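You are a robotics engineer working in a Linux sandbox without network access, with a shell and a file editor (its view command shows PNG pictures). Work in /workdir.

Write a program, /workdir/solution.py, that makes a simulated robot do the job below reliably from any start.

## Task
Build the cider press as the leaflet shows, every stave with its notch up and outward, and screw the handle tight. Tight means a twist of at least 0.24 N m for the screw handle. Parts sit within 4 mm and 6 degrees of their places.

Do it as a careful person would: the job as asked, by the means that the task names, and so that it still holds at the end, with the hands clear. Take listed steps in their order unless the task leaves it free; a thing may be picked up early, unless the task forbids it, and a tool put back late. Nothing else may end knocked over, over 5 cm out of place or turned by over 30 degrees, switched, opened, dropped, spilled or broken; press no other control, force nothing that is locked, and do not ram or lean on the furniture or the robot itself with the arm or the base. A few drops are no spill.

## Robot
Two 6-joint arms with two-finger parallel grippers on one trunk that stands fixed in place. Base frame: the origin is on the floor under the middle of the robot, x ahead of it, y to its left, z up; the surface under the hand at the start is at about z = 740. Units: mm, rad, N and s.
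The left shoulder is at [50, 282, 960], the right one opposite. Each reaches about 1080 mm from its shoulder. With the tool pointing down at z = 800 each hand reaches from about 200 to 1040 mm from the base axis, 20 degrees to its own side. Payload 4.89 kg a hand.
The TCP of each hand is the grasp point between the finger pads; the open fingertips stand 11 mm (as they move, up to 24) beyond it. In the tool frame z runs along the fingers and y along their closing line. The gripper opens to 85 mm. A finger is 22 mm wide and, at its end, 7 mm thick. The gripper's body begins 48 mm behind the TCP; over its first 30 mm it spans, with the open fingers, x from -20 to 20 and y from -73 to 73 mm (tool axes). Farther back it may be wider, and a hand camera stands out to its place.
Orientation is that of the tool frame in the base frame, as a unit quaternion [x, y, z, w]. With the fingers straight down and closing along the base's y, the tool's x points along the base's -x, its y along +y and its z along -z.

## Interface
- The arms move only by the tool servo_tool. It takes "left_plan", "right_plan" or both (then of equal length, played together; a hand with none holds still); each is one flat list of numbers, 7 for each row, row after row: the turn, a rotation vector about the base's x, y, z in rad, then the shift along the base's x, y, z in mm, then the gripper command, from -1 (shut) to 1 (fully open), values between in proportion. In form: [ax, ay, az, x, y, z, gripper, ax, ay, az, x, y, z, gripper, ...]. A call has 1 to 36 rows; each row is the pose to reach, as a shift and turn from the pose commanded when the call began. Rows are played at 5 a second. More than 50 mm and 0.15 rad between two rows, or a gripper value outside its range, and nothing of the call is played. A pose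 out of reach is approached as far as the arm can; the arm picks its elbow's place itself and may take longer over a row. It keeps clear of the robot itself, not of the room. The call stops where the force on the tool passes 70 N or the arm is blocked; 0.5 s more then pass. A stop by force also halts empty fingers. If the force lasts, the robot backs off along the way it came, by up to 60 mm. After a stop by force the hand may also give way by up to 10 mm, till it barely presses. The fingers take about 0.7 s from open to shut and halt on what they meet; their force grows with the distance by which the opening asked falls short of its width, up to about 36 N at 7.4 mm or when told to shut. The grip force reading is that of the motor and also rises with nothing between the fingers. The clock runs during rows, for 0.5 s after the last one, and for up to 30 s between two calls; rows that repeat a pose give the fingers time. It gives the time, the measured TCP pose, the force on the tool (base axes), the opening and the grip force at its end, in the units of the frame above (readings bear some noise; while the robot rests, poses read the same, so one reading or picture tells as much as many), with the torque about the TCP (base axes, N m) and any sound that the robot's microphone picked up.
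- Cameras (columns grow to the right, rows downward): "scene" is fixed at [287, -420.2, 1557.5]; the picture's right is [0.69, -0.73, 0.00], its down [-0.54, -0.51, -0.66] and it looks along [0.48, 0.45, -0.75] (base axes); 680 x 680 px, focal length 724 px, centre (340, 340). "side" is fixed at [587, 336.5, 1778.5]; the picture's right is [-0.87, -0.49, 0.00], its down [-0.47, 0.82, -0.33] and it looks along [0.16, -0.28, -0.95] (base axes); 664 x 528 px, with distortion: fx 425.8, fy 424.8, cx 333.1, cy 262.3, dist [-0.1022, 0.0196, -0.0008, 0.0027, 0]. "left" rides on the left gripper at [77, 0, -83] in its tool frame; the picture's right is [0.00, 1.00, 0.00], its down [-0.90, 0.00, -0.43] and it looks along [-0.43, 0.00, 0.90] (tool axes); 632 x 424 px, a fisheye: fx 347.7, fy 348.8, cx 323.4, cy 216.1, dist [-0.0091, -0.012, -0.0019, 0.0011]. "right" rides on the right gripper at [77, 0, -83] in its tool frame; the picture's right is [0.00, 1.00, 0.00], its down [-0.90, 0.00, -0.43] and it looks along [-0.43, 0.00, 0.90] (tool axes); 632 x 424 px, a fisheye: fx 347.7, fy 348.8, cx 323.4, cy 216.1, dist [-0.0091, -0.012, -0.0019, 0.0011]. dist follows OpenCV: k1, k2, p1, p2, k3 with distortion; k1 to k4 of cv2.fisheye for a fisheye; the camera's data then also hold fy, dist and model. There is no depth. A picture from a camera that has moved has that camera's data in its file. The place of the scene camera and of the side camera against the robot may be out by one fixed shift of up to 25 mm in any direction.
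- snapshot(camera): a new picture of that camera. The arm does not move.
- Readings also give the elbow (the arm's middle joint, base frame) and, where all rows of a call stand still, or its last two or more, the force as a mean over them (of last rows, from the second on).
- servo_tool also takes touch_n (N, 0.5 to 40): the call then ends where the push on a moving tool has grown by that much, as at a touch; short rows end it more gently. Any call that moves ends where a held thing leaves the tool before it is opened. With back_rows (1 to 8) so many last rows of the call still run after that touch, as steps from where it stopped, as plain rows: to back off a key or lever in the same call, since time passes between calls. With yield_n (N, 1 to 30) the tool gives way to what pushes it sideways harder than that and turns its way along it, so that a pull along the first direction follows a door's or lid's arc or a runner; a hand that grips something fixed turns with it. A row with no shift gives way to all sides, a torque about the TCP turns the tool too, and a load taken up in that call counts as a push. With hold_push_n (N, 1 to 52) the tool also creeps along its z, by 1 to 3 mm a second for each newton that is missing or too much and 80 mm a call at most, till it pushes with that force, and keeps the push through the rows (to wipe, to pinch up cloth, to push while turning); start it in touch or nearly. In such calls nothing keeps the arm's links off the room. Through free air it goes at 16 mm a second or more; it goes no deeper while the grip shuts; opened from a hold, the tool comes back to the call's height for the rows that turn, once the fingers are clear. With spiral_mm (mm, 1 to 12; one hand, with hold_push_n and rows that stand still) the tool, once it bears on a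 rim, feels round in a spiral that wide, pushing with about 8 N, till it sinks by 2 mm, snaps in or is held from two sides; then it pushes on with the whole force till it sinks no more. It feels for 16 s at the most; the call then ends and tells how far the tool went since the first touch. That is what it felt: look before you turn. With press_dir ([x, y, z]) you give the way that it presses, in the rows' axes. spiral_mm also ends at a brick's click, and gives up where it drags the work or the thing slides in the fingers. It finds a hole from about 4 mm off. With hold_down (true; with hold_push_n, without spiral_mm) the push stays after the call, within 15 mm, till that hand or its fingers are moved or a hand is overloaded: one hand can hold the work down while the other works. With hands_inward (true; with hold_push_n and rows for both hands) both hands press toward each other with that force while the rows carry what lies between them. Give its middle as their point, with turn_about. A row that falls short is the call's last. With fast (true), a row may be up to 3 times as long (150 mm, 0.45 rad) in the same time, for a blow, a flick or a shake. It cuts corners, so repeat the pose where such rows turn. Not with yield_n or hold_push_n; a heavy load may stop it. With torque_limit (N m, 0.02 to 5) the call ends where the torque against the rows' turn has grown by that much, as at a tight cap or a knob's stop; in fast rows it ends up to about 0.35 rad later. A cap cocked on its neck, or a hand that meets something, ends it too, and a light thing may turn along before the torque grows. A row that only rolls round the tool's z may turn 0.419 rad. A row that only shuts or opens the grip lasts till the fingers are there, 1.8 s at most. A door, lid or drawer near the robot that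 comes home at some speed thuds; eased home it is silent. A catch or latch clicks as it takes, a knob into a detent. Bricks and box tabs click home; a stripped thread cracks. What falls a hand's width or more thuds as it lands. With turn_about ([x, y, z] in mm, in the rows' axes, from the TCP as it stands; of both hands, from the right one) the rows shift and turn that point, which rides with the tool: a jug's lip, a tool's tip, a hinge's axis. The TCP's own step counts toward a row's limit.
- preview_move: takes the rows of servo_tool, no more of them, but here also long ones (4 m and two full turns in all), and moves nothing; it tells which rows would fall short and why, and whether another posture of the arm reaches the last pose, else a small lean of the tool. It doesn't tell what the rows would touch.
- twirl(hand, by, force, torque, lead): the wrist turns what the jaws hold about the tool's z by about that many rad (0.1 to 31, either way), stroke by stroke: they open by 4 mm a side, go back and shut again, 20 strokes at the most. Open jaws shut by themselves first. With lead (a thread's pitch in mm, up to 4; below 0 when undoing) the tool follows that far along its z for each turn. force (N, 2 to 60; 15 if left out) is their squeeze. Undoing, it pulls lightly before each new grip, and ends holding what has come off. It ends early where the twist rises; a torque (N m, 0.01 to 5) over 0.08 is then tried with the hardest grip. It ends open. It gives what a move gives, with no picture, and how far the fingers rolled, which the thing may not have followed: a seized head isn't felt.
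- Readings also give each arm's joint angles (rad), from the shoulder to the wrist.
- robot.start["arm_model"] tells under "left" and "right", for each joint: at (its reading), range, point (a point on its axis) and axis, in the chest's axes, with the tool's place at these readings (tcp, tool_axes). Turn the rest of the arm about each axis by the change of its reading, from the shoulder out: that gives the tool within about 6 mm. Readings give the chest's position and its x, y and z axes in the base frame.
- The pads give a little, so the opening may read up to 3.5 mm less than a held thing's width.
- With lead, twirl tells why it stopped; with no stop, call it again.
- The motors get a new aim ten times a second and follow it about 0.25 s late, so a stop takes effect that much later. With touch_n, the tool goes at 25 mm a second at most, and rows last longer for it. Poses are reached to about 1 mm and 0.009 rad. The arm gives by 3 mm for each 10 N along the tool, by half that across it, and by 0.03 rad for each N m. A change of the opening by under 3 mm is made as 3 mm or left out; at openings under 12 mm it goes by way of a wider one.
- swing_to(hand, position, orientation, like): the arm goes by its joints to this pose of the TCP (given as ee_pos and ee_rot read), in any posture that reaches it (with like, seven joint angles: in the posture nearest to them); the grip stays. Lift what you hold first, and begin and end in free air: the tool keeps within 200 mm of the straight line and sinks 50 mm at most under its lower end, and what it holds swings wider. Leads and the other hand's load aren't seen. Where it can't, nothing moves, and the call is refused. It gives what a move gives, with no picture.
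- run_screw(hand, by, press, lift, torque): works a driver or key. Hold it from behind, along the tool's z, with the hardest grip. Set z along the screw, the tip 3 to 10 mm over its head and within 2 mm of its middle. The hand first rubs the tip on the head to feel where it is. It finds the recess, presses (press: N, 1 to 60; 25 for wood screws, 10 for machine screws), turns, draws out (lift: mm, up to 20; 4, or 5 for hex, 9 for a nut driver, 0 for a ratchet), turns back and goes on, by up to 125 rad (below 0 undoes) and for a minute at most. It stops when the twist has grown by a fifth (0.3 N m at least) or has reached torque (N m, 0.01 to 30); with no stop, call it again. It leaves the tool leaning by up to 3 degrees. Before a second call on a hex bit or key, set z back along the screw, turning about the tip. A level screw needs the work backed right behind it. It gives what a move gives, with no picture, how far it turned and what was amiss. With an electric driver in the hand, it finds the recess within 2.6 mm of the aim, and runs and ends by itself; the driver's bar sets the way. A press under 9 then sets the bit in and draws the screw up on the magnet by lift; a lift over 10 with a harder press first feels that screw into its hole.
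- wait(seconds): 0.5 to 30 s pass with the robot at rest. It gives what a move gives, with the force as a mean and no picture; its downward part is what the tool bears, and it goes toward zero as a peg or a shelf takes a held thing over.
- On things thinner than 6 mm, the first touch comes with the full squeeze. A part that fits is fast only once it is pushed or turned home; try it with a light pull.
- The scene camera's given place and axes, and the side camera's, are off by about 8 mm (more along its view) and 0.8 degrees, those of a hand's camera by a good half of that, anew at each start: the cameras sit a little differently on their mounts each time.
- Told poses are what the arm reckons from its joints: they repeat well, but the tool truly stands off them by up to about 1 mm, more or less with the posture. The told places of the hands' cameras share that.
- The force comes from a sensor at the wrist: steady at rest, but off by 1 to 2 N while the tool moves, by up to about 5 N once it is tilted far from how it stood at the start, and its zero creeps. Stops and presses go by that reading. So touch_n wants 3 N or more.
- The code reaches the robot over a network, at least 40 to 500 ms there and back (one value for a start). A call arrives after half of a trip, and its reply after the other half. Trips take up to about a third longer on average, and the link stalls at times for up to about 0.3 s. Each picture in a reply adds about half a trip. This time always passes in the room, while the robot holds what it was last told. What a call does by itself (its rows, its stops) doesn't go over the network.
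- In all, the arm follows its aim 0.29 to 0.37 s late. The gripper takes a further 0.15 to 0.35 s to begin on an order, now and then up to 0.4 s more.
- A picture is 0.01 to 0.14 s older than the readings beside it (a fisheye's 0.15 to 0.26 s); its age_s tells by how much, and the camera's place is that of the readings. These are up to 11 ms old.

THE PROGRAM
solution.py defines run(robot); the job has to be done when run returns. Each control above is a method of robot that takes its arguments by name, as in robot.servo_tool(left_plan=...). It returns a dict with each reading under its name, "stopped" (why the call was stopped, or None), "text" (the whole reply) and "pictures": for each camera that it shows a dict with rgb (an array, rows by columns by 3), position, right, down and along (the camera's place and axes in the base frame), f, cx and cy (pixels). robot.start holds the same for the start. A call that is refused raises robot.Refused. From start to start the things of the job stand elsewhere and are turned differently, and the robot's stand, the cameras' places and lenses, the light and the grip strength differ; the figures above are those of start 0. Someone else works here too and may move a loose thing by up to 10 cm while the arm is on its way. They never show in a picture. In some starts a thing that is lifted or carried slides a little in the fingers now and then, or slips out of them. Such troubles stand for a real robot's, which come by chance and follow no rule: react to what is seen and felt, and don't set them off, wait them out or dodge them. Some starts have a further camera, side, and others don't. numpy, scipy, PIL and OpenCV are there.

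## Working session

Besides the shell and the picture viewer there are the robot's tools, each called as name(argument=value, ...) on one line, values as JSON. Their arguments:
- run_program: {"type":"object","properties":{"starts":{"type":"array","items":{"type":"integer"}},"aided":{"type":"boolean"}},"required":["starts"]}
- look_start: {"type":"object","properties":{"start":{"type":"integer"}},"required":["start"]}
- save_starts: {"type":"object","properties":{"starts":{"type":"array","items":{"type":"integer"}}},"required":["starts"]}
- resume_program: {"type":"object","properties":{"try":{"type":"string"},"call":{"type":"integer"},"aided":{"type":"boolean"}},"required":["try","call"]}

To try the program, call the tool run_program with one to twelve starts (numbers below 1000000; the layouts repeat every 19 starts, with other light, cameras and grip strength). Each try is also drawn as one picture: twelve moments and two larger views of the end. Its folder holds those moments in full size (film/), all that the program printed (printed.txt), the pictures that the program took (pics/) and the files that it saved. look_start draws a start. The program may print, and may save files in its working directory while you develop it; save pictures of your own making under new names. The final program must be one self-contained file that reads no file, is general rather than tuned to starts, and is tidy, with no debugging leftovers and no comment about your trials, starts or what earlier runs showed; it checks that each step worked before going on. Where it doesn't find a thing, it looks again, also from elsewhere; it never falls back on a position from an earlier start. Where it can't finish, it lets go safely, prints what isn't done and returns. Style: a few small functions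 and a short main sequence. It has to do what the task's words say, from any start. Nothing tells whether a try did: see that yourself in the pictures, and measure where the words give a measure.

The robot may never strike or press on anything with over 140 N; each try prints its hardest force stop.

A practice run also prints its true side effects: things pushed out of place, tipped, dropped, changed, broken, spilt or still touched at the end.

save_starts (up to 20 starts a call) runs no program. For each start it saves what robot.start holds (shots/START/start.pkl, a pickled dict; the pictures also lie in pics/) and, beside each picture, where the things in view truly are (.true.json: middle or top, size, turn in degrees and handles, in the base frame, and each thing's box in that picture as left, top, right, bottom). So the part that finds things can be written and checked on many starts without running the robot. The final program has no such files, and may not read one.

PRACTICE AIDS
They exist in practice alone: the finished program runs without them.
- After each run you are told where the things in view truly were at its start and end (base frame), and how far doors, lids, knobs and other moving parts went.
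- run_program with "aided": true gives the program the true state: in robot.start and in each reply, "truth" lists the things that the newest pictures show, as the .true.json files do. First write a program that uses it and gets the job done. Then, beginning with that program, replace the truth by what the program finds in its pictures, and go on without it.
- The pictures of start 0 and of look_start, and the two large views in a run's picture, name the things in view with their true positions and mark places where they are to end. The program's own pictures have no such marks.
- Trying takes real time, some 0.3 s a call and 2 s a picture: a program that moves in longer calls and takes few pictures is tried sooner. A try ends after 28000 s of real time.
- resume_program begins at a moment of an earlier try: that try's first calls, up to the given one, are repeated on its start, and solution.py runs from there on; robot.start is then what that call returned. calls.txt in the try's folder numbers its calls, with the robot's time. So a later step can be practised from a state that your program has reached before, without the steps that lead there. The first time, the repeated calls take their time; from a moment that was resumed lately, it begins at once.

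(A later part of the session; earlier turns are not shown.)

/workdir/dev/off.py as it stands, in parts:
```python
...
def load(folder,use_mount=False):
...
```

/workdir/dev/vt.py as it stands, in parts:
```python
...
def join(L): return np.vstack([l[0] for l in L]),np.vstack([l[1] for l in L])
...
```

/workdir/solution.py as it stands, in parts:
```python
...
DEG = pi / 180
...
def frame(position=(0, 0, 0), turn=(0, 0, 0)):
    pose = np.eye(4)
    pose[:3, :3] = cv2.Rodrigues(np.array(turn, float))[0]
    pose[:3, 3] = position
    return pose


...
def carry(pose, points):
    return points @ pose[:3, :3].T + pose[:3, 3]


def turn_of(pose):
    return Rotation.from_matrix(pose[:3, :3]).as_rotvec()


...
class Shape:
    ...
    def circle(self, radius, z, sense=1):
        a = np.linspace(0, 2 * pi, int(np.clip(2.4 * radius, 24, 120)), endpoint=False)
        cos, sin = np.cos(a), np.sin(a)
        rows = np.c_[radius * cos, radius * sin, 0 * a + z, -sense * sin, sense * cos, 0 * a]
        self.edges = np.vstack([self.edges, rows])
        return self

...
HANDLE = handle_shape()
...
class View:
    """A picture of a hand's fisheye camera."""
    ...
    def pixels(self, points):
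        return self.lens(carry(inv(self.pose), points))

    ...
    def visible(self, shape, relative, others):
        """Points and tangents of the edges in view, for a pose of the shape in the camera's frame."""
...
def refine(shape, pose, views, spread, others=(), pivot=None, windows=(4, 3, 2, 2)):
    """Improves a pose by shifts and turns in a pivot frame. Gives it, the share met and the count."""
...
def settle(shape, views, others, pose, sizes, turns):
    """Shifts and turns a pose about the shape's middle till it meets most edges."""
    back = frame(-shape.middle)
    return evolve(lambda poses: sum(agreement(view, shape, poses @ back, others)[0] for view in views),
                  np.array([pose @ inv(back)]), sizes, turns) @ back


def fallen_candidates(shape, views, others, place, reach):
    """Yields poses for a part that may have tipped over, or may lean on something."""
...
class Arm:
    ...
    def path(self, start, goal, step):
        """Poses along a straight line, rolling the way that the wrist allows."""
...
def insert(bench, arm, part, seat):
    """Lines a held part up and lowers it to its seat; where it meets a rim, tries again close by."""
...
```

View /workdir/v/ends.png

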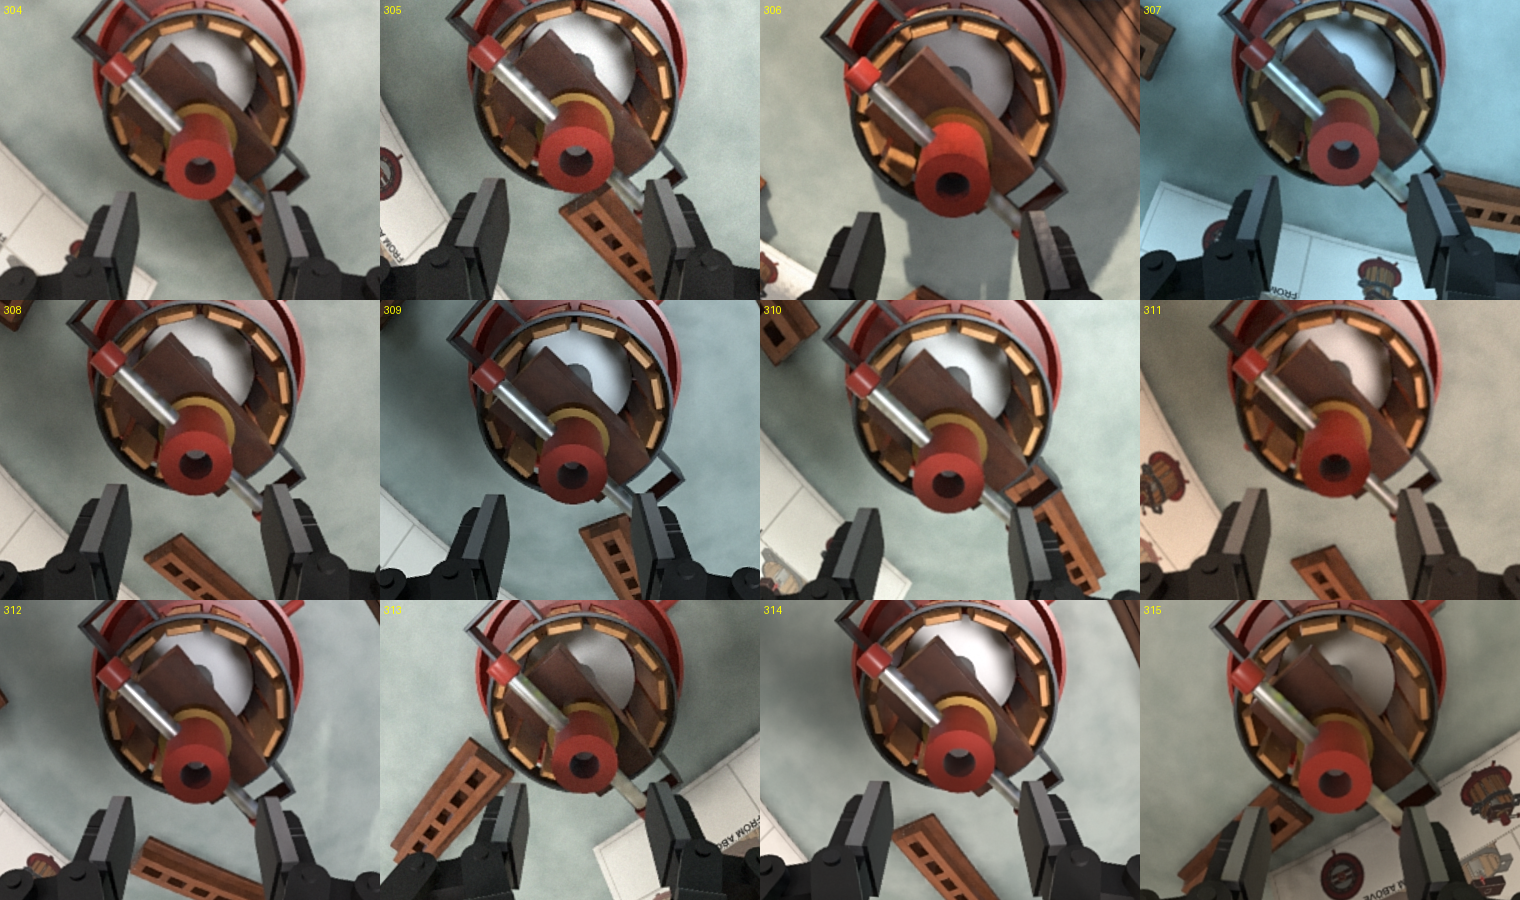

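run_program(starts=[316,317,318,319,320,321,322,50017,123457,777001,424242,900913])

```text
start 316: the program ran to its end; ended at 1154 s after 543 calls; force stops 0; side effects: none; picture: runs/033_start316/film.png
truly, at the start (base frame, mm): cider press pan middle [491.0, 55.0, 840.0], turned 79.0 degrees; basket stave middle [717.0, 448.0, 806.0], turned 166.0 degrees; basket stave middle [708.0, 411.0, 806.0], turned 166.0 degrees; basket stave middle [699.0, 374.0, 806.0], turned 166.0 degrees; basket stave middle [689.0, 338.0, 806.0], turned 166.0 degrees; basket stave middle [680.0, 301.0, 806.0], turned 166.0 degrees; basket stave middle [670.0, 264.0, 806.0], turned 166.0 degrees; basket stave middle [570.0, -201.0, 806.0], turned -176.0 degrees; basket stave middle [573.0, -239.0, 806.0], turned -176.0 degrees; basket stave middle [576.0, -276.0, 806.0], turned -176.0 degrees; basket stave middle [579.0, -314.0, 806.0], turned -176.0 degrees; basket stave middle [582.0, -352.0, 806.0], turned -176.0 degrees; basket stave middle [585.0, -390.0, 806.0], turned -176.0 degrees; basket hoop middle [500.0, 357.0, 750.0], turned -98.0 degrees; pressing plate middle [695.0, -9.0, 792.0], turned -83.0 degrees; pressing block middle [459.0, -363.0, 754.0], turned 134.0 degrees
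truly, at the end (base frame, mm): cider press pan middle [491.0, 55.0, 840.0], turned 79.0 degrees; basket stave middle [459.0, 115.0, 820.0], turned 109.0 degrees; basket stave middle [536.0, 78.0, 820.0], turned 19.0 degrees; basket stave middle [419.0, 69.0, 820.0], turned 169.0 degrees; basket stave middle [538.0, 47.0, 820.0], turned -11.0 degrees; basket stave middle [499.0, 1.0, 820.0], turned -71.0 degrees; basket stave middle [524.0, 18.0, 820.0], turned -41.0 degrees; basket stave middle [422.0, 38.0, 820.0], turned -161.0 degrees; basket stave middle [518.0, 104.0, 820.0], turned 49.0 degrees; basket stave middle [467.0, -1.0, 820.0], turned -101.0 degrees; basket stave middle [491.0, 117.0, 820.0], turned 78.0 degrees; basket stave middle [433.0, 98.0, 820.0], turned 139.0 degrees; basket stave middle [439.0, 12.0, 820.0], turned -131.0 degrees; basket hoop middle [480.0, 58.0, 866.0], turned -102.0 degrees; pressing plate middle [479.0, 58.0, 832.0], turned -79.0 degrees; pressing block middle [479.0, 57.0, 898.0], turned -102.0 degrees
The press is built and its handle is tight.

start 317: the program ran to its end; ended at 1126 s after 547 calls; force stops 0; side effects: none; picture: runs/033_start317/film.png
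truly, at the start (base frame, mm): cider press pan middle [593.0, 55.0, 840.0], turned -91.0 degrees; basket stave middle [692.0, 464.0, 806.0], turned -170.0 degrees; basket stave middle [699.0, 427.0, 806.0], turned -170.0 degrees; basket stave middle [706.0, 389.0, 806.0], turned -170.0 degrees; basket stave middle [713.0, 352.0, 806.0], turned -170.0 degrees; basket stave middle [720.0, 314.0, 806.0], turned -170.0 degrees; basket stave middle [727.0, 277.0, 806.0], turned -170.0 degrees; basket stave middle [774.0, -77.0, 806.0], turned 178.0 degrees; basket stave middle [772.0, -115.0, 806.0], turned 178.0 degrees; basket stave middle [771.0, -153.0, 806.0], turned 178.0 degrees; basket stave middle [770.0, -191.0, 806.0], turned 178.0 degrees; basket stave middle [769.0, -229.0, 806.0], turned 178.0 degrees; basket stave middle [768.0, -267.0, 806.0], turned 178.0 degrees; basket hoop middle [502.0, 320.0, 750.0], turned -22.0 degrees; pressing plate middle [537.0, -152.0, 792.0], turned 98.0 degrees; pressing block middle [710.0, -392.0, 754.0], turned 63.0 degrees
truly, at the end (base frame, mm): cider press pan middle [593.0, 55.0, 840.0], turned -91.0 degrees; basket stave middle [666.0, 54.0, 820.0], turned -1.0 degrees; basket stave middle [635.0, 2.0, 820.0], turned -61.0 degrees; basket stave middle [658.0, 84.0, 820.0], turned 29.0 degrees; basket stave middle [657.0, 24.0, 820.0], turned -31.0 degrees; basket stave middle [636.0, 106.0, 820.0], turned 59.0 degrees; basket stave middle [606.0, 115.0, 820.0], turned 89.0 degrees; basket stave middle [576.0, 107.0, 820.0], turned 119.0 degrees; basket stave middle [554.0, 86.0, 820.0], turned 149.0 degrees; basket stave middle [545.0, 55.0, 820.0], turned 179.0 degrees; basket stave middle [553.0, 25.0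, 820.0], turned -151.0 degrees; basket stave middle [575.0, 3.0, 820.0], turned -121.0 degrees; basket stave middle [605.0, -6.0, 820.0], turned -91.0 degrees; basket hoop middle [606.0, 54.0, 866.0], turned -92.0 degrees; pressing plate middle [605.0, 54.0, 832.0], turned 111.0 degrees; pressing block middle [606.0, 54.0, 898.0], turned 88.0 degrees
The press is built and its handle is tight.

start 318: the program ran to its end; ended at 1479 s after 704 calls; force stops 0; side effects: none; picture: runs/033_start318/film.png
truly, at the start (base frame, mm): cider press pan middle [580.0, 79.0, 840.0], turned -85.0 degrees; basket stave middle [755.0, 446.0, 806.0], turned 154.0 degrees; basket stave middle [739.0, 412.0, 806.0], turned 154.0 degrees; basket stave middle [722.0, 378.0, 806.0], turned 154.0 degrees; basket stave middle [705.0, 344.0, 806.0], turned 154.0 degrees; basket stave middle [688.0, 310.0, 806.0], turned 154.0 degrees; basket stave middle [671.0, 276.0, 806.0], turned 154.0 degrees; basket stave middle [775.0, -82.0, 806.0], turned 166.0 degrees; basket stave middle [766.0, -119.0, 806.0], turned 166.0 degrees; basket stave middle [756.0, -156.0, 806.0], turned 166.0 degrees; basket stave middle [747.0, -193.0, 806.0], turned 166.0 degrees; basket stave middle [738.0, -230.0, 806.0], turned 166.0 degrees; basket stave middle [729.0, -267.0, 806.0], turned 166.0 degrees; basket hoop middle [502.0, 351.0, 750.0], turned 116.0 degrees; pressing plate middle [595.0, -127.0, 792.0], turned -94.0 degrees; pressing block middle [550.0, -314.0, 754.0], turned 7.0 degrees
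truly, at the end (base frame, mm): cider press pan middle [580.0, 79.0, 840.0], turned -85.0 degrees; basket stave middle [586.0, 140.0, 820.0], turned 95.0 degrees; basket stave middle [647.0, 55.0, 820.0], turned -25.0 degrees; basket stave middle [642.0, 115.0, 820.0], turned 35.0 degrees; basket stave middle [653.0, 85.0, 820.0], turned 5.0 degrees; basket stave middle [627.0, 30.0, 820.0], turned -55.0 degrees; basket stave middle [557.0, 129.0, 820.0], turned 125.0 degrees; basket stave middle [617.0, 135.0, 820.0], turned 64.0 degrees; basket stave middle [538.0, 105.0, 820.0], turned 155.0 degrees; basket stave middle [532.0, 74.0, 820.0], turned -175.0 degrees; basket stave middle [543.0, 45.0, 820.0], turned -145.0 degrees; basket stave middle [567.0, 25.0, 820.0], turned -114.0 degrees; basket stave middle [598.0, 19.0, 820.0], turned -85.0 degrees; basket hoop middle [592.0, 80.0, 866.0], turned 95.0 degrees; pressing plate middle [593.0, 79.0, 832.0], turned -70.0 degrees; pressing block middle [593.0, 79.0, 898.0], turned 94.0 degrees
Trying again, as the right arm was stopped: stopped in row 20 (right hand): the held thing left the tool; the commanded pose is now the measured one.
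Trying again, as the right arm was stopped: stopped in row 6 (right hand): the held thing left the tool; the commanded pose is now the measured one.
Trying again, as the handle is not where it was.
Trying again, as the handle is not where it was.
Trying again, as the handle is not where it was.
The press is built and its handle is tight.

start 319: the program ran to its end; ended at 1148 s after 556 calls; force stops 0; side effects: none; picture: runs/033_start319/film.png
truly, at the start (base frame, mm): cider press pan middle [708.0, 13.0, 840.0], turned -97.0 degrees; basket stave middle [737.0, 425.0, 806.0], turned 173.0 degrees; basket stave middle [732.0, 387.0, 806.0], turned 173.0 degrees; basket stave middle [728.0, 350.0, 806.0], turned 173.0 degrees; basket stave middle [723.0, 312.0, 806.0], turned 173.0 degrees; basket stave middle [719.0, 274.0, 806.0], turned 173.0 degrees; basket stave middle [714.0, 236.0, 806.0], turned 173.0 degrees; basket stave middle [808.0, -149.0, 806.0], turned 173.0 degrees; basket stave middle [803.0, -186.0, 806.0], turned 173.0 degrees; basket stave middle [798.0, -224.0, 806.0], turned 173.0 degrees; basket stave middle [793.0, -262.0, 806.0], turned 173.0 degrees; basket stave middle [788.0, -299.0, 806.0], turned 173.0 degrees; basket stave middle [783.0, -337.0, 806.0], turned 173.0 degrees; basket hoop middle [566.0, 292.0, 750.0], turned 80.0 degrees; pressing plate middle [494.0, -77.0, 792.0], turned -107.0 degrees; pressing block middle [658.0, -370.0, 754.0], turned 133.0 degrees
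truly, at the end (base frame, mm): cider press pan middle [708.0, 13.0, 840.0], turned -97.0 degrees; basket stave middle [777.0, 35.0, 820.0], turned 24.0 degrees; basket stave middle [781.0, 4.0, 820.0], turned -6.0 degrees; basket stave middle [757.0, 60.0, 820.0], turned 54.0 degrees; basket stave middle [672.0, 48.0, 820.0], turned 143.0 degrees; basket stave middle [661.0, 18.0, 820.0], turned 173.0 degrees; basket stave middle [744.0, -45.0, 820.0], turned -67.0 degrees; basket stave middle [728.0, 71.0, 820.0], turned 83.0 degrees; basket stave middle [697.0, 67.0, 820.0], turned 113.0 degrees; basket stave middle [665.0, -12.0, 820.0], turned -157.0 degrees; basket stave middle [685.0, -37.0, 820.0], turned -127.0 degrees; basket stave middle [713.0, -49.0, 820.0], turned -97.0 degrees; basket stave middle [769.0, -26.0, 820.0], turned -37.0 degrees; basket hoop middle [721.0, 11.0, 866.0], turned 83.0 degrees; pressing plate middle [721.0, 11.0, 832.0], turned -113.0 degrees; pressing block middle [721.0, 11.0, 898.0], turned -98.0 degrees
The press is built and its handle is tight.

start 320: the program ran to its end; ended at 1237 s after 569 calls; force stops 0; side effects: none; picture: runs/033_start320/film.png
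truly, at the start (base frame, mm): cider press pan middle [547.0, 31.0, 840.0], turned 90.0 degrees; basket stave middle [622.0, 423.0, 806.0], turned -178.0 degrees; basket stave middle [624.0, 385.0, 806.0], turned -178.0 degrees; basket stave middle [625.0, 347.0, 806.0], turned -178.0 degrees; basket stave middle [627.0, 309.0, 806.0], turned -178.0 degrees; basket stave middle [628.0, 271.0, 806.0], turned -178.0 degrees; basket stave middle [630.0, 233.0, 806.0], turned -178.0 degrees; basket stave middle [684.0, -198.0, 806.0], turned -172.0 degrees; basket stave middle [690.0, -236.0, 806.0], turned -172.0 degrees; basket stave middle [695.0, -274.0, 806.0], turned -172.0 degrees; basket stave middle [701.0, -311.0, 806.0], turned -172.0 degrees; basket stave middle [706.0, -349.0, 806.0], turned -172.0 degrees; basket stave middle [711.0, -386.0, 806.0], turned -172.0 degrees; basket hoop middle [449.0, 308.0, 750.0], turned 140.0 degrees; pressing plate middle [563.0, -233.0, 792.0], turned 2.0 degrees; pressing block middle [574.0, -411.0, 754.0], turned 170.0 degrees
truly, at the end (base frame, mm): cider press pan middle [547.0, 31.0, 840.0], turned 90.0 degrees; basket stave middle [595.0, 30.0, 820.0], turned 0.0 degrees; basket stave middle [534.0, -30.0, 820.0], turned -90.0 degrees; basket stave middle [564.0, 83.0, 820.0], turned 60.0 degrees; basket stave middle [565.0, -21.0, 820.0], turned -60.0 degrees; basket stave middle [586.0, 1.0, 820.0], turned -30.0 degrees; basket stave middle [534.0, 91.0, 820.0], turned 90.0 degrees; basket stave middle [504.0, 83.0, 820.0], turned 120.0 degrees; basket stave middle [481.0, 61.0, 820.0], turned 150.0 degrees; basket stave middle [474.0, 30.0, 820.0], turned -180.0 degrees; basket stave middle [482.0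, 0.0, 820.0], turned -150.0 degrees; basket stave middle [587.0, 61.0, 820.0], turned 30.0 degrees; basket stave middle [504.0, -22.0, 820.0], turned -120.0 degrees; basket hoop middle [533.0, 31.0, 866.0], turned 91.0 degrees; pressing plate middle [535.0, 31.0, 832.0], turned 32.0 degrees; pressing block middle [535.0, 30.0, 898.0], turned -89.0 degrees
The press is built and its handle is tight.

start 321: the program ran to its end; ended at 1199 s after 557 calls; force stops 0; side effects: none; picture: runs/033_start321/film.png
truly, at the start (base frame, mm): cider press pan middle [456.0, 132.0, 840.0], turned -99.0 degrees; basket stave middle [513.0, 520.0, 806.0], turned 180.0 degrees; basket stave middle [513.0, 482.0, 806.0], turned 180.0 degrees; basket stave middle [513.0, 444.0, 806.0], turned 180.0 degrees; basket stave middle [512.0, 406.0, 806.0], turned 180.0 degrees; basket stave middle [512.0, 368.0, 806.0], turned 180.0 degrees; basket stave middle [512.0, 330.0, 806.0], turned 180.0 degrees; basket stave middle [541.0, -114.0, 806.0], turned -158.0 degrees; basket stave middle [555.0, -149.0, 806.0], turned -158.0 degrees; basket stave middle [570.0, -184.0, 806.0], turned -158.0 degrees; basket stave middle [584.0, -219.0, 806.0], turned -158.0 degrees; basket stave middle [599.0, -255.0, 806.0], turned -158.0 degrees; basket stave middle [613.0, -290.0, 806.0], turned -158.0 degrees; basket hoop middle [338.0, 410.0, 750.0], turned 33.0 degrees; pressing plate middle [419.0, -107.0, 792.0], turned -83.0 degrees; pressing block middle [282.0, -40.0, 754.0], turned -9.0 degrees
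truly, at the end (base frame, mm): cider press pan middle [456.0, 132.0, 840.0], turned -99.0 degrees; basket stave middle [525.0, 152.0, 820.0], turned 21.0 degrees; basket stave middle [515.0, 93.0, 820.0], turned -39.0 degrees; basket stave middle [506.0, 177.0, 820.0], turned 51.0 degrees; basket stave middle [528.0, 121.0, 820.0], turned -9.0 degrees; basket stave middle [477.0, 189.0, 820.0], turned 81.0 degrees; basket stave middle [446.0, 186.0, 820.0], turned 111.0 degrees; basket stave middle [420.0, 167.0, 820.0], turned 142.0 degrees; basket stave middle [409.0, 138.0, 820.0], turned 171.0 degrees; basket stave middle [412.0, 108.0, 820.0], turned -158.0 degrees; basket stave middle [431.0, 82.0, 820.0], turned -128.0 degrees; basket stave middle [460.0, 70.0, 820.0], turned -98.0 degrees; basket stave middle [490.0, 74.0, 820.0], turned -68.0 degrees; basket hoop middle [468.0, 130.0, 866.0], turned 83.0 degrees; pressing plate middle [467.0, 130.0, 832.0], turned -76.0 degrees; pressing block middle [468.0, 129.0, 898.0], turned 82.0 degrees
The press is built and its handle is tight.

start 322: the program ran to its end; ended at 1250 s after 567 calls; force stops 0; side effects: none; picture: runs/033_start322/film.png
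truly, at the start (base frame, mm): cider press pan middle [557.0, 131.0, 840.0], turned -95.0 degrees; basket stave middle [691.0, 502.0, 806.0], turned 174.0 degrees; basket stave middle [687.0, 465.0, 806.0], turned 174.0 degrees; basket stave middle [683.0, 427.0, 806.0], turned 174.0 degrees; basket stave middle [679.0, 389.0, 806.0], turned 174.0 degrees; basket stave middle [675.0, 351.0, 806.0], turned 174.0 degrees; basket stave middle [671.0, 313.0, 806.0], turned 174.0 degrees; basket stave middle [768.0, -88.0, 806.0], turned 169.0 degrees; basket stave middle [761.0, -125.0, 806.0], turned 169.0 degrees; basket stave middle [753.0, -162.0, 806.0], turned 169.0 degrees; basket stave middle [746.0, -199.0, 806.0], turned 169.0 degrees; basket stave middle [739.0, -237.0, 806.0], turned 169.0 degrees; basket stave middle [731.0, -274.0, 806.0], turned 169.0 degrees; basket hoop middle [497.0, 439.0, 750.0], turned -137.0 degrees; pressing plate middle [501.0, -126.0, 792.0], turned 47.0 degrees; pressing block middle [552.0, -330.0, 754.0], turned 80.0 degrees
truly, at the end (base frame, mm): cider press pan middle [557.0, 131.0, 840.0], turned -95.0 degrees; basket stave middle [624.0, 156.0, 820.0], turned 25.0 degrees; basket stave middle [595.0, 75.0, 820.0], turned -66.0 degrees; basket stave middle [604.0, 180.0, 820.0], turned 54.0 degrees; basket stave middle [619.0, 96.0, 820.0], turned -36.0 degrees; basket stave middle [575.0, 190.0, 820.0], turned 84.0 degrees; basket stave middle [630.0, 125.0, 820.0], turned -5.0 degrees; basket stave middle [544.0, 185.0, 820.0], turned 115.0 degrees; basket stave middle [520.0, 165.0, 820.0], turned 144.0 degrees; basket stave middle [509.0, 136.0, 820.0], turned 175.0 degrees; basket stave middle [514.0, 105.0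, 820.0], turned -155.0 degrees; basket stave middle [535.0, 81.0, 820.0], turned -125.0 degrees; basket stave middle [564.0, 70.0, 820.0], turned -95.0 degrees; basket hoop middle [569.0, 130.0, 866.0], turned -95.0 degrees; pressing plate middle [569.0, 129.0, 832.0], turned 59.0 degrees; pressing block middle [570.0, 130.0, 898.0], turned 86.0 degrees
Trying again, as the plate is not where it was.
The press is built and its handle is tight.

start 50017: the program ran to its end; ended at 1317 s after 575 calls; force stops 0; side effects: none; picture: runs/033_start50017/film.png
truly, at the start (base frame, mm): cider press pan middle [829.0, 88.0, 840.0], turned 176.0 degrees; basket stave middle [917.0, 438.0, 806.0], turned 155.0 degrees; basket stave middle [901.0, 404.0, 806.0], turned 155.0 degrees; basket stave middle [885.0, 369.0, 806.0], turned 155.0 degrees; basket stave middle [869.0, 335.0, 806.0], turned 155.0 degrees; basket stave middle [853.0, 300.0, 806.0], turned 155.0 degrees; basket stave middle [838.0, 266.0, 806.0], turned 155.0 degrees; basket stave middle [830.0, -93.0, 806.0], turned -177.0 degrees; basket stave middle [831.0, -131.0, 806.0], turned -177.0 degrees; basket stave middle [833.0, -169.0, 806.0], turned -177.0 degrees; basket stave middle [835.0, -207.0, 806.0], turned -177.0 degrees; basket stave middle [837.0, -245.0, 806.0], turned -177.0 degrees; basket stave middle [839.0, -282.0, 806.0], turned -177.0 degrees; basket hoop middle [649.0, 447.0, 750.0], turned -92.0 degrees; pressing plate middle [712.0, -112.0, 792.0], turned -95.0 degrees; pressing block middle [719.0, -296.0, 754.0], turned 56.0 degrees
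truly, at the end (base frame, mm): cider press pan middle [829.0, 88.0, 840.0], turned 176.0 degrees; basket stave middle [862.0, 126.0, 820.0], turned 56.0 degrees; basket stave middle [882.0, 102.0, 820.0], turned 27.0 degrees; basket stave middle [832.0, 136.0, 820.0], turned 87.0 degrees; basket stave middle [889.0, 72.0, 820.0], turned -4.0 degrees; basket stave middle [794.0, 25.0, 820.0], turned -124.0 degrees; basket stave middle [773.0, 49.0, 820.0], turned -154.0 degrees; basket stave middle [801.0, 130.0, 820.0], turned 117.0 degrees; basket stave middle [778.0, 109.0, 820.0], turned 146.0 degrees; basket stave middle [768.0, 79.0, 820.0], turned 177.0 degrees; basket stave middle [855.0, 22.0, 820.0], turned -64.0 degrees; basket stave middle [823.0, 16.0, 820.0], turned -94.0 degrees; basket stave middle [878.0, 42.0, 820.0], turned -34.0 degrees; basket hoop middle [829.0, 75.0, 866.0], turned 177.0 degrees; pressing plate middle [829.0, 75.0, 832.0], turned -84.0 degrees; pressing block middle [828.0, 75.0, 898.0], turned -3.0 degrees
The press is built and its handle is tight.

start 123457: the program ran to its end; ended at 1319 s after 540 calls; force stops 0; side effects: none; picture: runs/033_start123457/film.png
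truly, at the start (base frame, mm): cider press pan middle [580.0, 79.0, 840.0], turned -85.0 degrees; basket stave middle [755.0, 446.0, 806.0], turned 154.0 degrees; basket stave middle [739.0, 412.0, 806.0], turned 154.0 degrees; basket stave middle [722.0, 378.0, 806.0], turned 154.0 degrees; basket stave middle [705.0, 344.0, 806.0], turned 154.0 degrees; basket stave middle [688.0, 310.0, 806.0], turned 154.0 degrees; basket stave middle [671.0, 276.0, 806.0], turned 154.0 degrees; basket stave middle [775.0, -82.0, 806.0], turned 166.0 degrees; basket stave middle [766.0, -119.0, 806.0], turned 166.0 degrees; basket stave middle [756.0, -156.0, 806.0], turned 166.0 degrees; basket stave middle [747.0, -193.0, 806.0], turned 166.0 degrees; basket stave middle [738.0, -230.0, 806.0], turned 166.0 degrees; basket stave middle [729.0, -267.0, 806.0], turned 166.0 degrees; basket hoop middle [502.0, 351.0, 750.0], turned 116.0 degrees; pressing plate middle [595.0, -127.0, 792.0], turned -94.0 degrees; pressing block middle [550.0, -314.0, 754.0], turned 7.0 degrees
truly, at the end (base frame, mm): cider press pan middle [580.0, 79.0, 840.0], turned -85.0 degrees; basket stave middle [641.0, 115.0, 820.0], turned 35.0 degrees; basket stave middle [628.0, 31.0, 820.0], turned -55.0 degrees; basket stave middle [617.0, 135.0, 820.0], turned 66.0 degrees; basket stave middle [648.0, 55.0, 820.0], turned -25.0 degrees; basket stave middle [587.0, 140.0, 820.0], turned 95.0 degrees; basket stave middle [653.0, 86.0, 820.0], turned 5.0 degrees; basket stave middle [557.0, 129.0, 820.0], turned 125.0 degrees; basket stave middle [537.0, 105.0, 820.0], turned 155.0 degrees; basket stave middle [532.0, 74.0, 820.0], turned -174.0 degrees; basket stave middle [543.0, 45.0,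 820.0], turned -144.0 degrees; basket stave middle [567.0, 25.0, 820.0], turned -115.0 degrees; basket stave middle [598.0, 20.0, 820.0], turned -84.0 degrees; basket hoop middle [592.0, 80.0, 866.0], turned 95.0 degrees; pressing plate middle [592.0, 80.0, 832.0], turned -70.0 degrees; pressing block middle [593.0, 79.0, 898.0], turned 95.0 degrees
The press is built and its handle is tight.

start 777001: the program ran to its end; ended at 1186 s after 566 calls; force stops 0; side effects: none; picture: runs/033_start777001/film.png
truly, at the start (base frame, mm): cider press pan middle [708.0, 13.0, 840.0], turned -97.0 degrees; basket stave middle [737.0, 425.0, 806.0], turned 173.0 degrees; basket stave middle [732.0, 387.0, 806.0], turned 173.0 degrees; basket stave middle [728.0, 350.0, 806.0], turned 173.0 degrees; basket stave middle [723.0, 312.0, 806.0], turned 173.0 degrees; basket stave middle [719.0, 274.0, 806.0], turned 173.0 degrees; basket stave middle [714.0, 236.0, 806.0], turned 173.0 degrees; basket stave middle [808.0, -149.0, 806.0], turned 173.0 degrees; basket stave middle [803.0, -186.0, 806.0], turned 173.0 degrees; basket stave middle [798.0, -224.0, 806.0], turned 173.0 degrees; basket stave middle [793.0, -262.0, 806.0], turned 173.0 degrees; basket stave middle [788.0, -299.0, 806.0], turned 173.0 degrees; basket stave middle [783.0, -337.0, 806.0], turned 173.0 degrees; basket hoop middle [566.0, 292.0, 750.0], turned 80.0 degrees; pressing plate middle [494.0, -77.0, 792.0], turned -107.0 degrees; pressing block middle [658.0, -370.0, 754.0], turned 133.0 degrees
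truly, at the end (base frame, mm): cider press pan middle [708.0, 13.0, 840.0], turned -97.0 degrees; basket stave middle [776.0, 35.0, 820.0], turned 23.0 degrees; basket stave middle [781.0, 4.0, 820.0], turned -7.0 degrees; basket stave middle [728.0, 72.0, 820.0], turned 83.0 degrees; basket stave middle [757.0, 60.0, 820.0], turned 53.0 degrees; basket stave middle [697.0, 67.0, 820.0], turned 113.0 degrees; basket stave middle [744.0, -45.0, 820.0], turned -67.0 degrees; basket stave middle [672.0, 47.0, 820.0], turned 143.0 degrees; basket stave middle [661.0, 18.0, 820.0], turned 173.0 degrees; basket stave middle [665.0, -13.0, 820.0], turned -157.0 degrees; basket stave middle [685.0, -37.0, 820.0], turned -126.0 degrees; basket stave middle [713.0, -49.0, 820.0], turned -97.0 degrees; basket stave middle [769.0, -26.0, 820.0], turned -37.0 degrees; basket hoop middle [721.0, 12.0, 866.0], turned 84.0 degrees; pressing plate middle [721.0, 12.0, 832.0], turned -113.0 degrees; pressing block middle [721.0, 10.0, 898.0], turned -98.0 degrees
Trying again, as the stave is not where it was.
The press is built and its handle is tight.

start 424242: the program ran to its end; ended at 1261 s after 583 calls; force stops 0; side effects: none; picture: runs/033_start424242/film.png
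truly, at the start (base frame, mm): cider press pan middle [368.0, 135.0, 840.0], turned -85.0 degrees; basket stave middle [569.0, 483.0, 806.0], turned 174.0 degrees; basket stave middle [565.0, 445.0, 806.0], turned 174.0 degrees; basket stave middle [561.0, 407.0, 806.0], turned 174.0 degrees; basket stave middle [558.0, 369.0, 806.0], turned 174.0 degrees; basket stave middle [554.0, 332.0, 806.0], turned 174.0 degrees; basket stave middle [550.0, 294.0, 806.0], turned 174.0 degrees; basket stave middle [597.0, -71.0, 806.0], turned 161.0 degrees; basket stave middle [585.0, -107.0, 806.0], turned 161.0 degrees; basket stave middle [573.0, -143.0, 806.0], turned 161.0 degrees; basket stave middle [561.0, -179.0, 806.0], turned 161.0 degrees; basket stave middle [548.0, -215.0, 806.0], turned 161.0 degrees; basket stave middle [536.0, -251.0, 806.0], turned 161.0 degrees; basket hoop middle [373.0, 423.0, 750.0], turned -48.0 degrees; pressing plate middle [394.0, -194.0, 792.0], turned 55.0 degrees; pressing block middle [569.0, 38.0, 754.0], turned 107.0 degrees
truly, at the end (base frame, mm): cider press pan middle [368.0, 135.0, 840.0], turned -85.0 degrees; basket stave middle [430.0, 171.0, 820.0], turned 35.0 degrees; basket stave middle [441.0, 142.0, 820.0], turned 6.0 degrees; basket stave middle [406.0, 191.0, 820.0], turned 65.0 degrees; basket stave middle [375.0, 196.0, 820.0], turned 96.0 degrees; basket stave middle [346.0, 185.0, 820.0], turned 126.0 degrees; basket stave middle [326.0, 161.0, 820.0], turned 155.0 degrees; basket stave middle [332.0, 101.0, 820.0], turned -144.0 degrees; basket stave middle [356.0, 81.0, 820.0], turned -114.0 degrees; basket stave middle [386.0, 76.0, 820.0], turned -84.0 degrees; basket stave middle [321.0, 130.0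, 820.0], turned -174.0 degrees; basket stave middle [436.0, 111.0, 820.0], turned -24.0 degrees; basket stave middle [416.0, 86.0, 820.0], turned -55.0 degrees; basket hoop middle [380.0, 135.0, 866.0], turned -84.0 degrees; pressing plate middle [381.0, 135.0, 832.0], turned 125.0 degrees; pressing block middle [380.0, 137.0, 898.0], turned 96.0 degrees
Trying again, as the right arm was stopped: stopped in row 5 (right hand): the held thing left the tool; the commanded pose is now the measured one.
The press is built and its handle is tight.

start 900913: the program ran to its end; ended at 1211 s after 559 calls; force stops 0; side effects: none; picture: runs/033_start900913/film.png
truly, at the start (base frame, mm): cider press pan middle [829.0, 88.0, 840.0], turned 176.0 degrees; basket stave middle [917.0, 438.0, 806.0], turned 155.0 degrees; basket stave middle [901.0, 404.0, 806.0], turned 155.0 degrees; basket stave middle [885.0, 369.0, 806.0], turned 155.0 degrees; basket stave middle [869.0, 335.0, 806.0], turned 155.0 degrees; basket stave middle [853.0, 300.0, 806.0], turned 155.0 degrees; basket stave middle [838.0, 266.0, 806.0], turned 155.0 degrees; basket stave middle [830.0, -93.0, 806.0], turned -177.0 degrees; basket stave middle [831.0, -131.0, 806.0], turned -177.0 degrees; basket stave middle [833.0, -169.0, 806.0], turned -177.0 degrees; basket stave middle [835.0, -207.0, 806.0], turned -177.0 degrees; basket stave middle [837.0, -245.0, 806.0], turned -177.0 degrees; basket stave middle [839.0, -282.0, 806.0], turned -177.0 degrees; basket hoop middle [649.0, 447.0, 750.0], turned -92.0 degrees; pressing plate middle [712.0, -112.0, 792.0], turned -95.0 degrees; pressing block middle [719.0, -296.0, 754.0], turned 56.0 degrees
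truly, at the end (base frame, mm): cider press pan middle [829.0, 88.0, 840.0], turned 176.0 degrees; basket stave middle [862.0, 126.0, 820.0], turned 56.0 degrees; basket stave middle [883.0, 102.0, 820.0], turned 26.0 degrees; basket stave middle [832.0, 136.0, 820.0], turned 87.0 degrees; basket stave middle [889.0, 72.0, 820.0], turned -4.0 degrees; basket stave middle [773.0, 49.0, 820.0], turned -154.0 degrees; basket stave middle [795.0, 25.0, 820.0], turned -124.0 degrees; basket stave middle [801.0, 130.0, 820.0], turned 117.0 degrees; basket stave middle [778.0, 109.0, 820.0], turned 147.0 degrees; basket stave middle [768.0, 79.0, 820.0], turned 177.0 degrees; basket stave middle [824.0, 15.0, 820.0], turned -94.0 degrees; basket stave middle [854.0, 21.0, 820.0], turned -64.0 degrees; basket stave middle [878.0, 41.0, 820.0], turned -34.0 degrees; basket hoop middle [828.0, 76.0, 866.0], turned 176.0 degrees; pressing plate middle [828.0, 75.0, 832.0], turned -82.0 degrees; pressing block middle [827.0, 76.0, 898.0], turned -4.0 degrees
The press is built and its handle is tight.
```

```bash
cd /workdir && python3 - <<'EOF'
import glob, numpy as np
from PIL import Image, ImageDraw
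tiles=[]
for r in sorted(glob.glob('runs/033_*')):
    p=sorted(glob.glob(r+'/pics/*.png'),key=lambda s:int(s.split('/')[-1].split('_')[0]))[-1]
    im=Image.open(p).convert('RGB').crop((126,70,506,370))
    ImageDraw.Draw(im).text((4,4),r.split('start')[1],fill=(255,255,0))
    tiles.append(np.array(im))
Image.fromarray(np.vstack([np.hstack(tiles[i:i+4]) for i in (0,4,8)])).resize((1216,720)).save('v/ends.png')
ps=sorted(glob.glob('runs/033_start318/pics/*.png'),key=lambda s:int(s.split('/')[-1].split('_')[0]))[-30:]
tiles=[]
for p in ps:
    im=Image.open(p).convert('RGB').resize((316,212))
    ImageDraw.Draw(im).text((4,4),p.split('/')[-1],fill=(255,255,0))
    tiles.append(np.array(im))
Image.fromarray(np.vstack([np.hstack(tiles[i:i+5]) for i in range(0,30,5)])).save('v/a.png')
EOF
grep -n "twirl" runs/033_start318/calls.txt; grep snapshot runs/033_start318/calls.txt | tail -30 | awk '{printf "%s ",$1}'
```

```text
648:648 1268.7 s twirl
649:649 1333.2 s twirl
650:650 1409.2 s twirl
532 535 538 541 544 548 551 554 557 560 563 567 570 573 576 579 582 590 597 601 604 612 619 622 625 631 641 645 653 703 
```

View /workdir/v/ends.png

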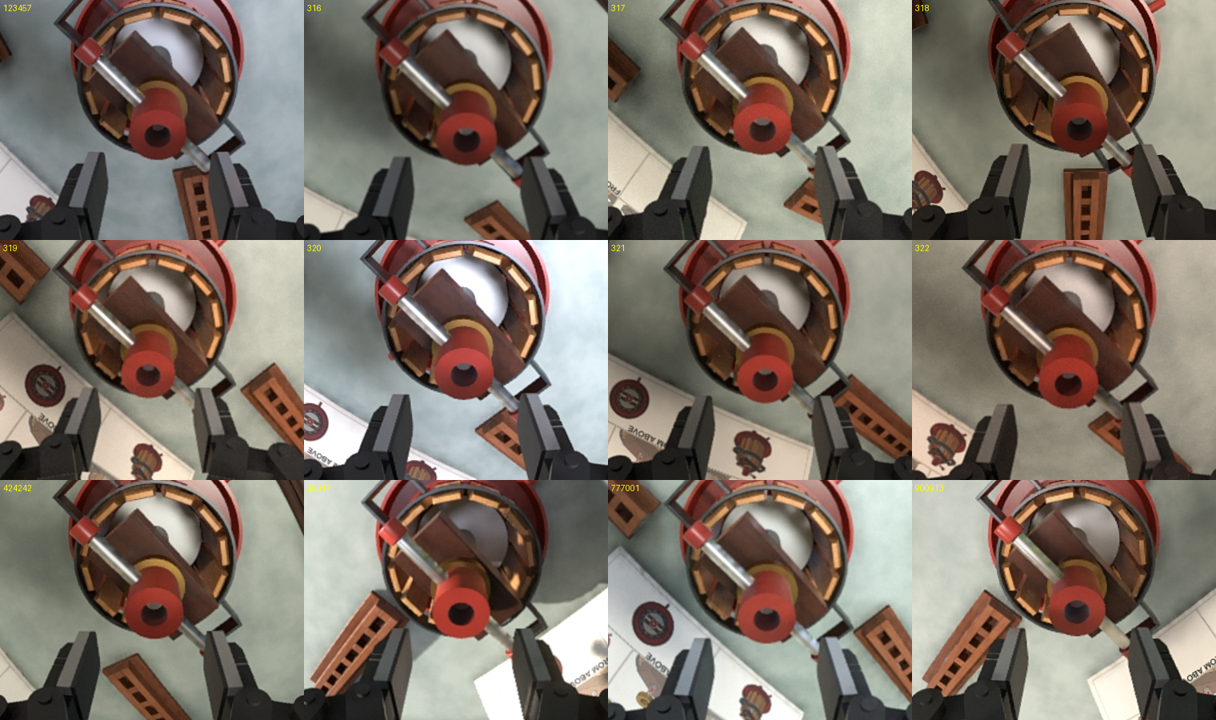

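View /workdir/v/a.png

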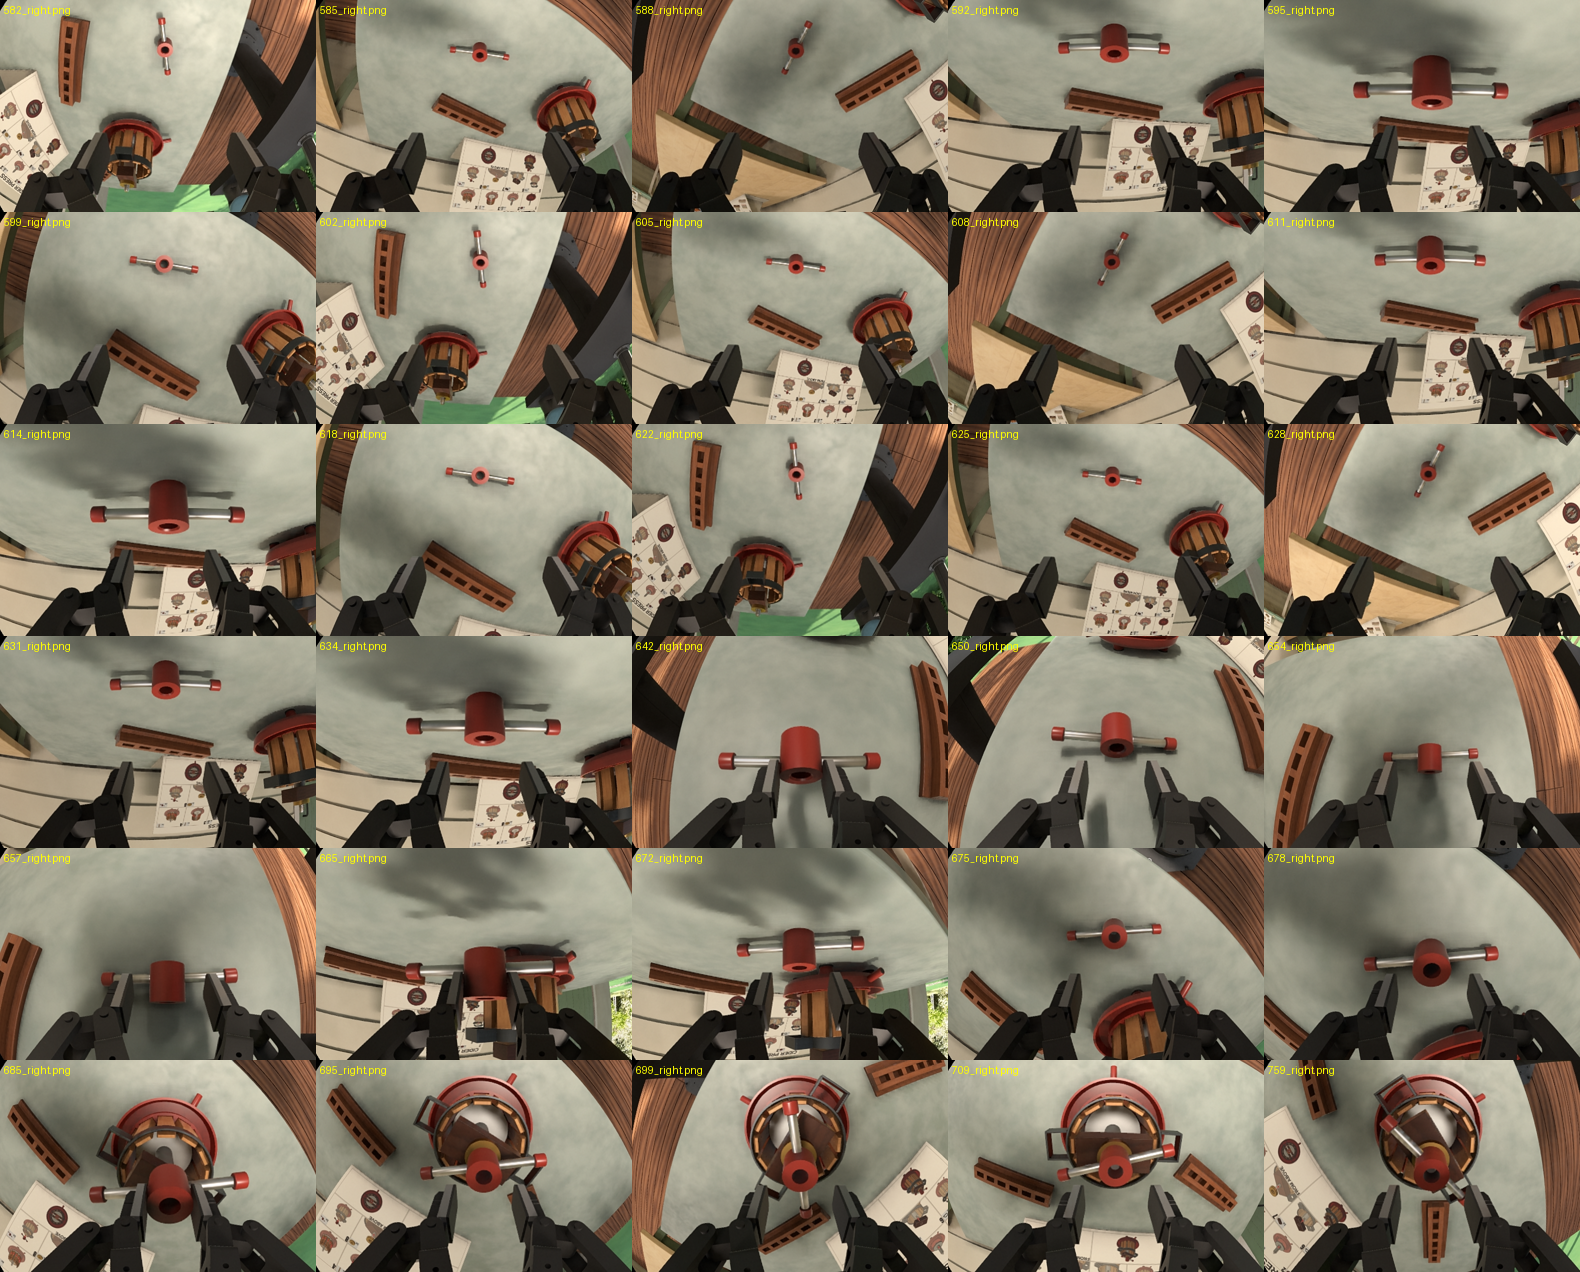

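```bash
cd /workdir && cat runs/033_start318/pics/595_right.json | head -c 900; echo; cat > dev/h318.py <<'EOF'
import json, sys, types, numpy as np, cv2
from PIL import Image
sys.path.insert(0,'/workdir')
from solution import *
def view(n):
    j=json.load(open(f'runs/033_start318/pics/{n}_right.json')); j['rgb']=np.array(Image.open(f'runs/033_start318/pics/{n}_right.png').convert('RGB'))
    cam=frame(j['position'],Rotation.from_matrix(np.c_[j['right'],j['down'],j['along']]).as_rotvec())
    M=frame((77,0,-83),Rotation.from_matrix(np.c_[[0,1,0],[-.9,0,-.43],[-.43,0,.9]]).as_rotvec())
    arm=types.SimpleNamespace(told=cam@inv(M),pose=cam@inv(M),width=52,offset=np.eye(4),mount=M)
    return View(j,arm)
def f(a): return '[%s|%s]'%(' '.join('%.1f'%x for x in a[:3,3]),' '.join('%.1f'%x for x in turn_of(a)/DEG))
vs=[view(n) for n in (599,602,605,608)]
best=max((refine(HANDLE,p,vs,(2,2,2,.03,.03,.03),[],p@frame(HANDLE.middle)) for p in fallen_candidates(HANDLE,vs,[],(480,-250),(200,200))),key=merit)
print(f(best[0]),best[1:])
tiles=[]
for n in (592,595,611,614,631,634):
    v=view(n)
    p=settle(HANDLE,[v],[],best[0],np.geomspace(4,.3,10),(.01,.01,.01))
    p,s,c=refine(HANDLE,p,[v],(3,3,3,.03,.03,.03),[],p@frame(HANDLE.middle))
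    print(n,f(p),round(s,2),c)
    if n in(595,614):
        pts,_=v.visible(HANDLE,inv(v.pose)@p,[]); px=v.pixels(carry(p,pts))
        im=cv2.resize(np.array(Image.open(f'runs/033_start318/pics/{n}_right.png').convert('RGB')),None,fx=3,fy=3,interpolation=cv2.INTER_CUBIC)
        for q in px: cv2.circle(im,tuple(((q+.5)*3).astype(int)),1,(0,255,0),-1)
        tiles.append(im[270:720,450:1560])
Image.fromarray(np.vstack(tiles)).save('v/a.png')
EOF
python3 dev/h318.py
```

```text
{"position": [401.6, -264.0, 819.1], "right": [-0.2249, 0.9744, -0.0003], "down": [0.3199, 0.0741, 0.9446], "along": [0.9204, 0.2123, -0.3283], "f": 347.7, "cx": 323.4, "cy": 216.1, "fy": 348.8, "dist": [-0.0091, -0.012, -0.0019, 0.0011], "model": "fisheye", "age_s": 0.185}
[521.1 -232.7 772.4|112.1 140.2 -0.1] (np.float64(0.4912718204488778), 802)
592 [522.9 -231.0 771.1|112.0 140.3 1.3] 0.63 208
595 [523.1 -231.1 771.4|112.3 140.6 0.0] 0.53 208
611 [523.2 -231.1 771.0|112.2 140.5 0.4] 0.63 208
614 [523.0 -231.3 771.4|112.1 140.6 0.0] 0.53 208
631 [523.6 -231.0 770.6|112.2 140.2 0.0] 0.64 208
634 [523.0 -231.3 771.2|112.3 140.5 0.0] 0.52 208
```

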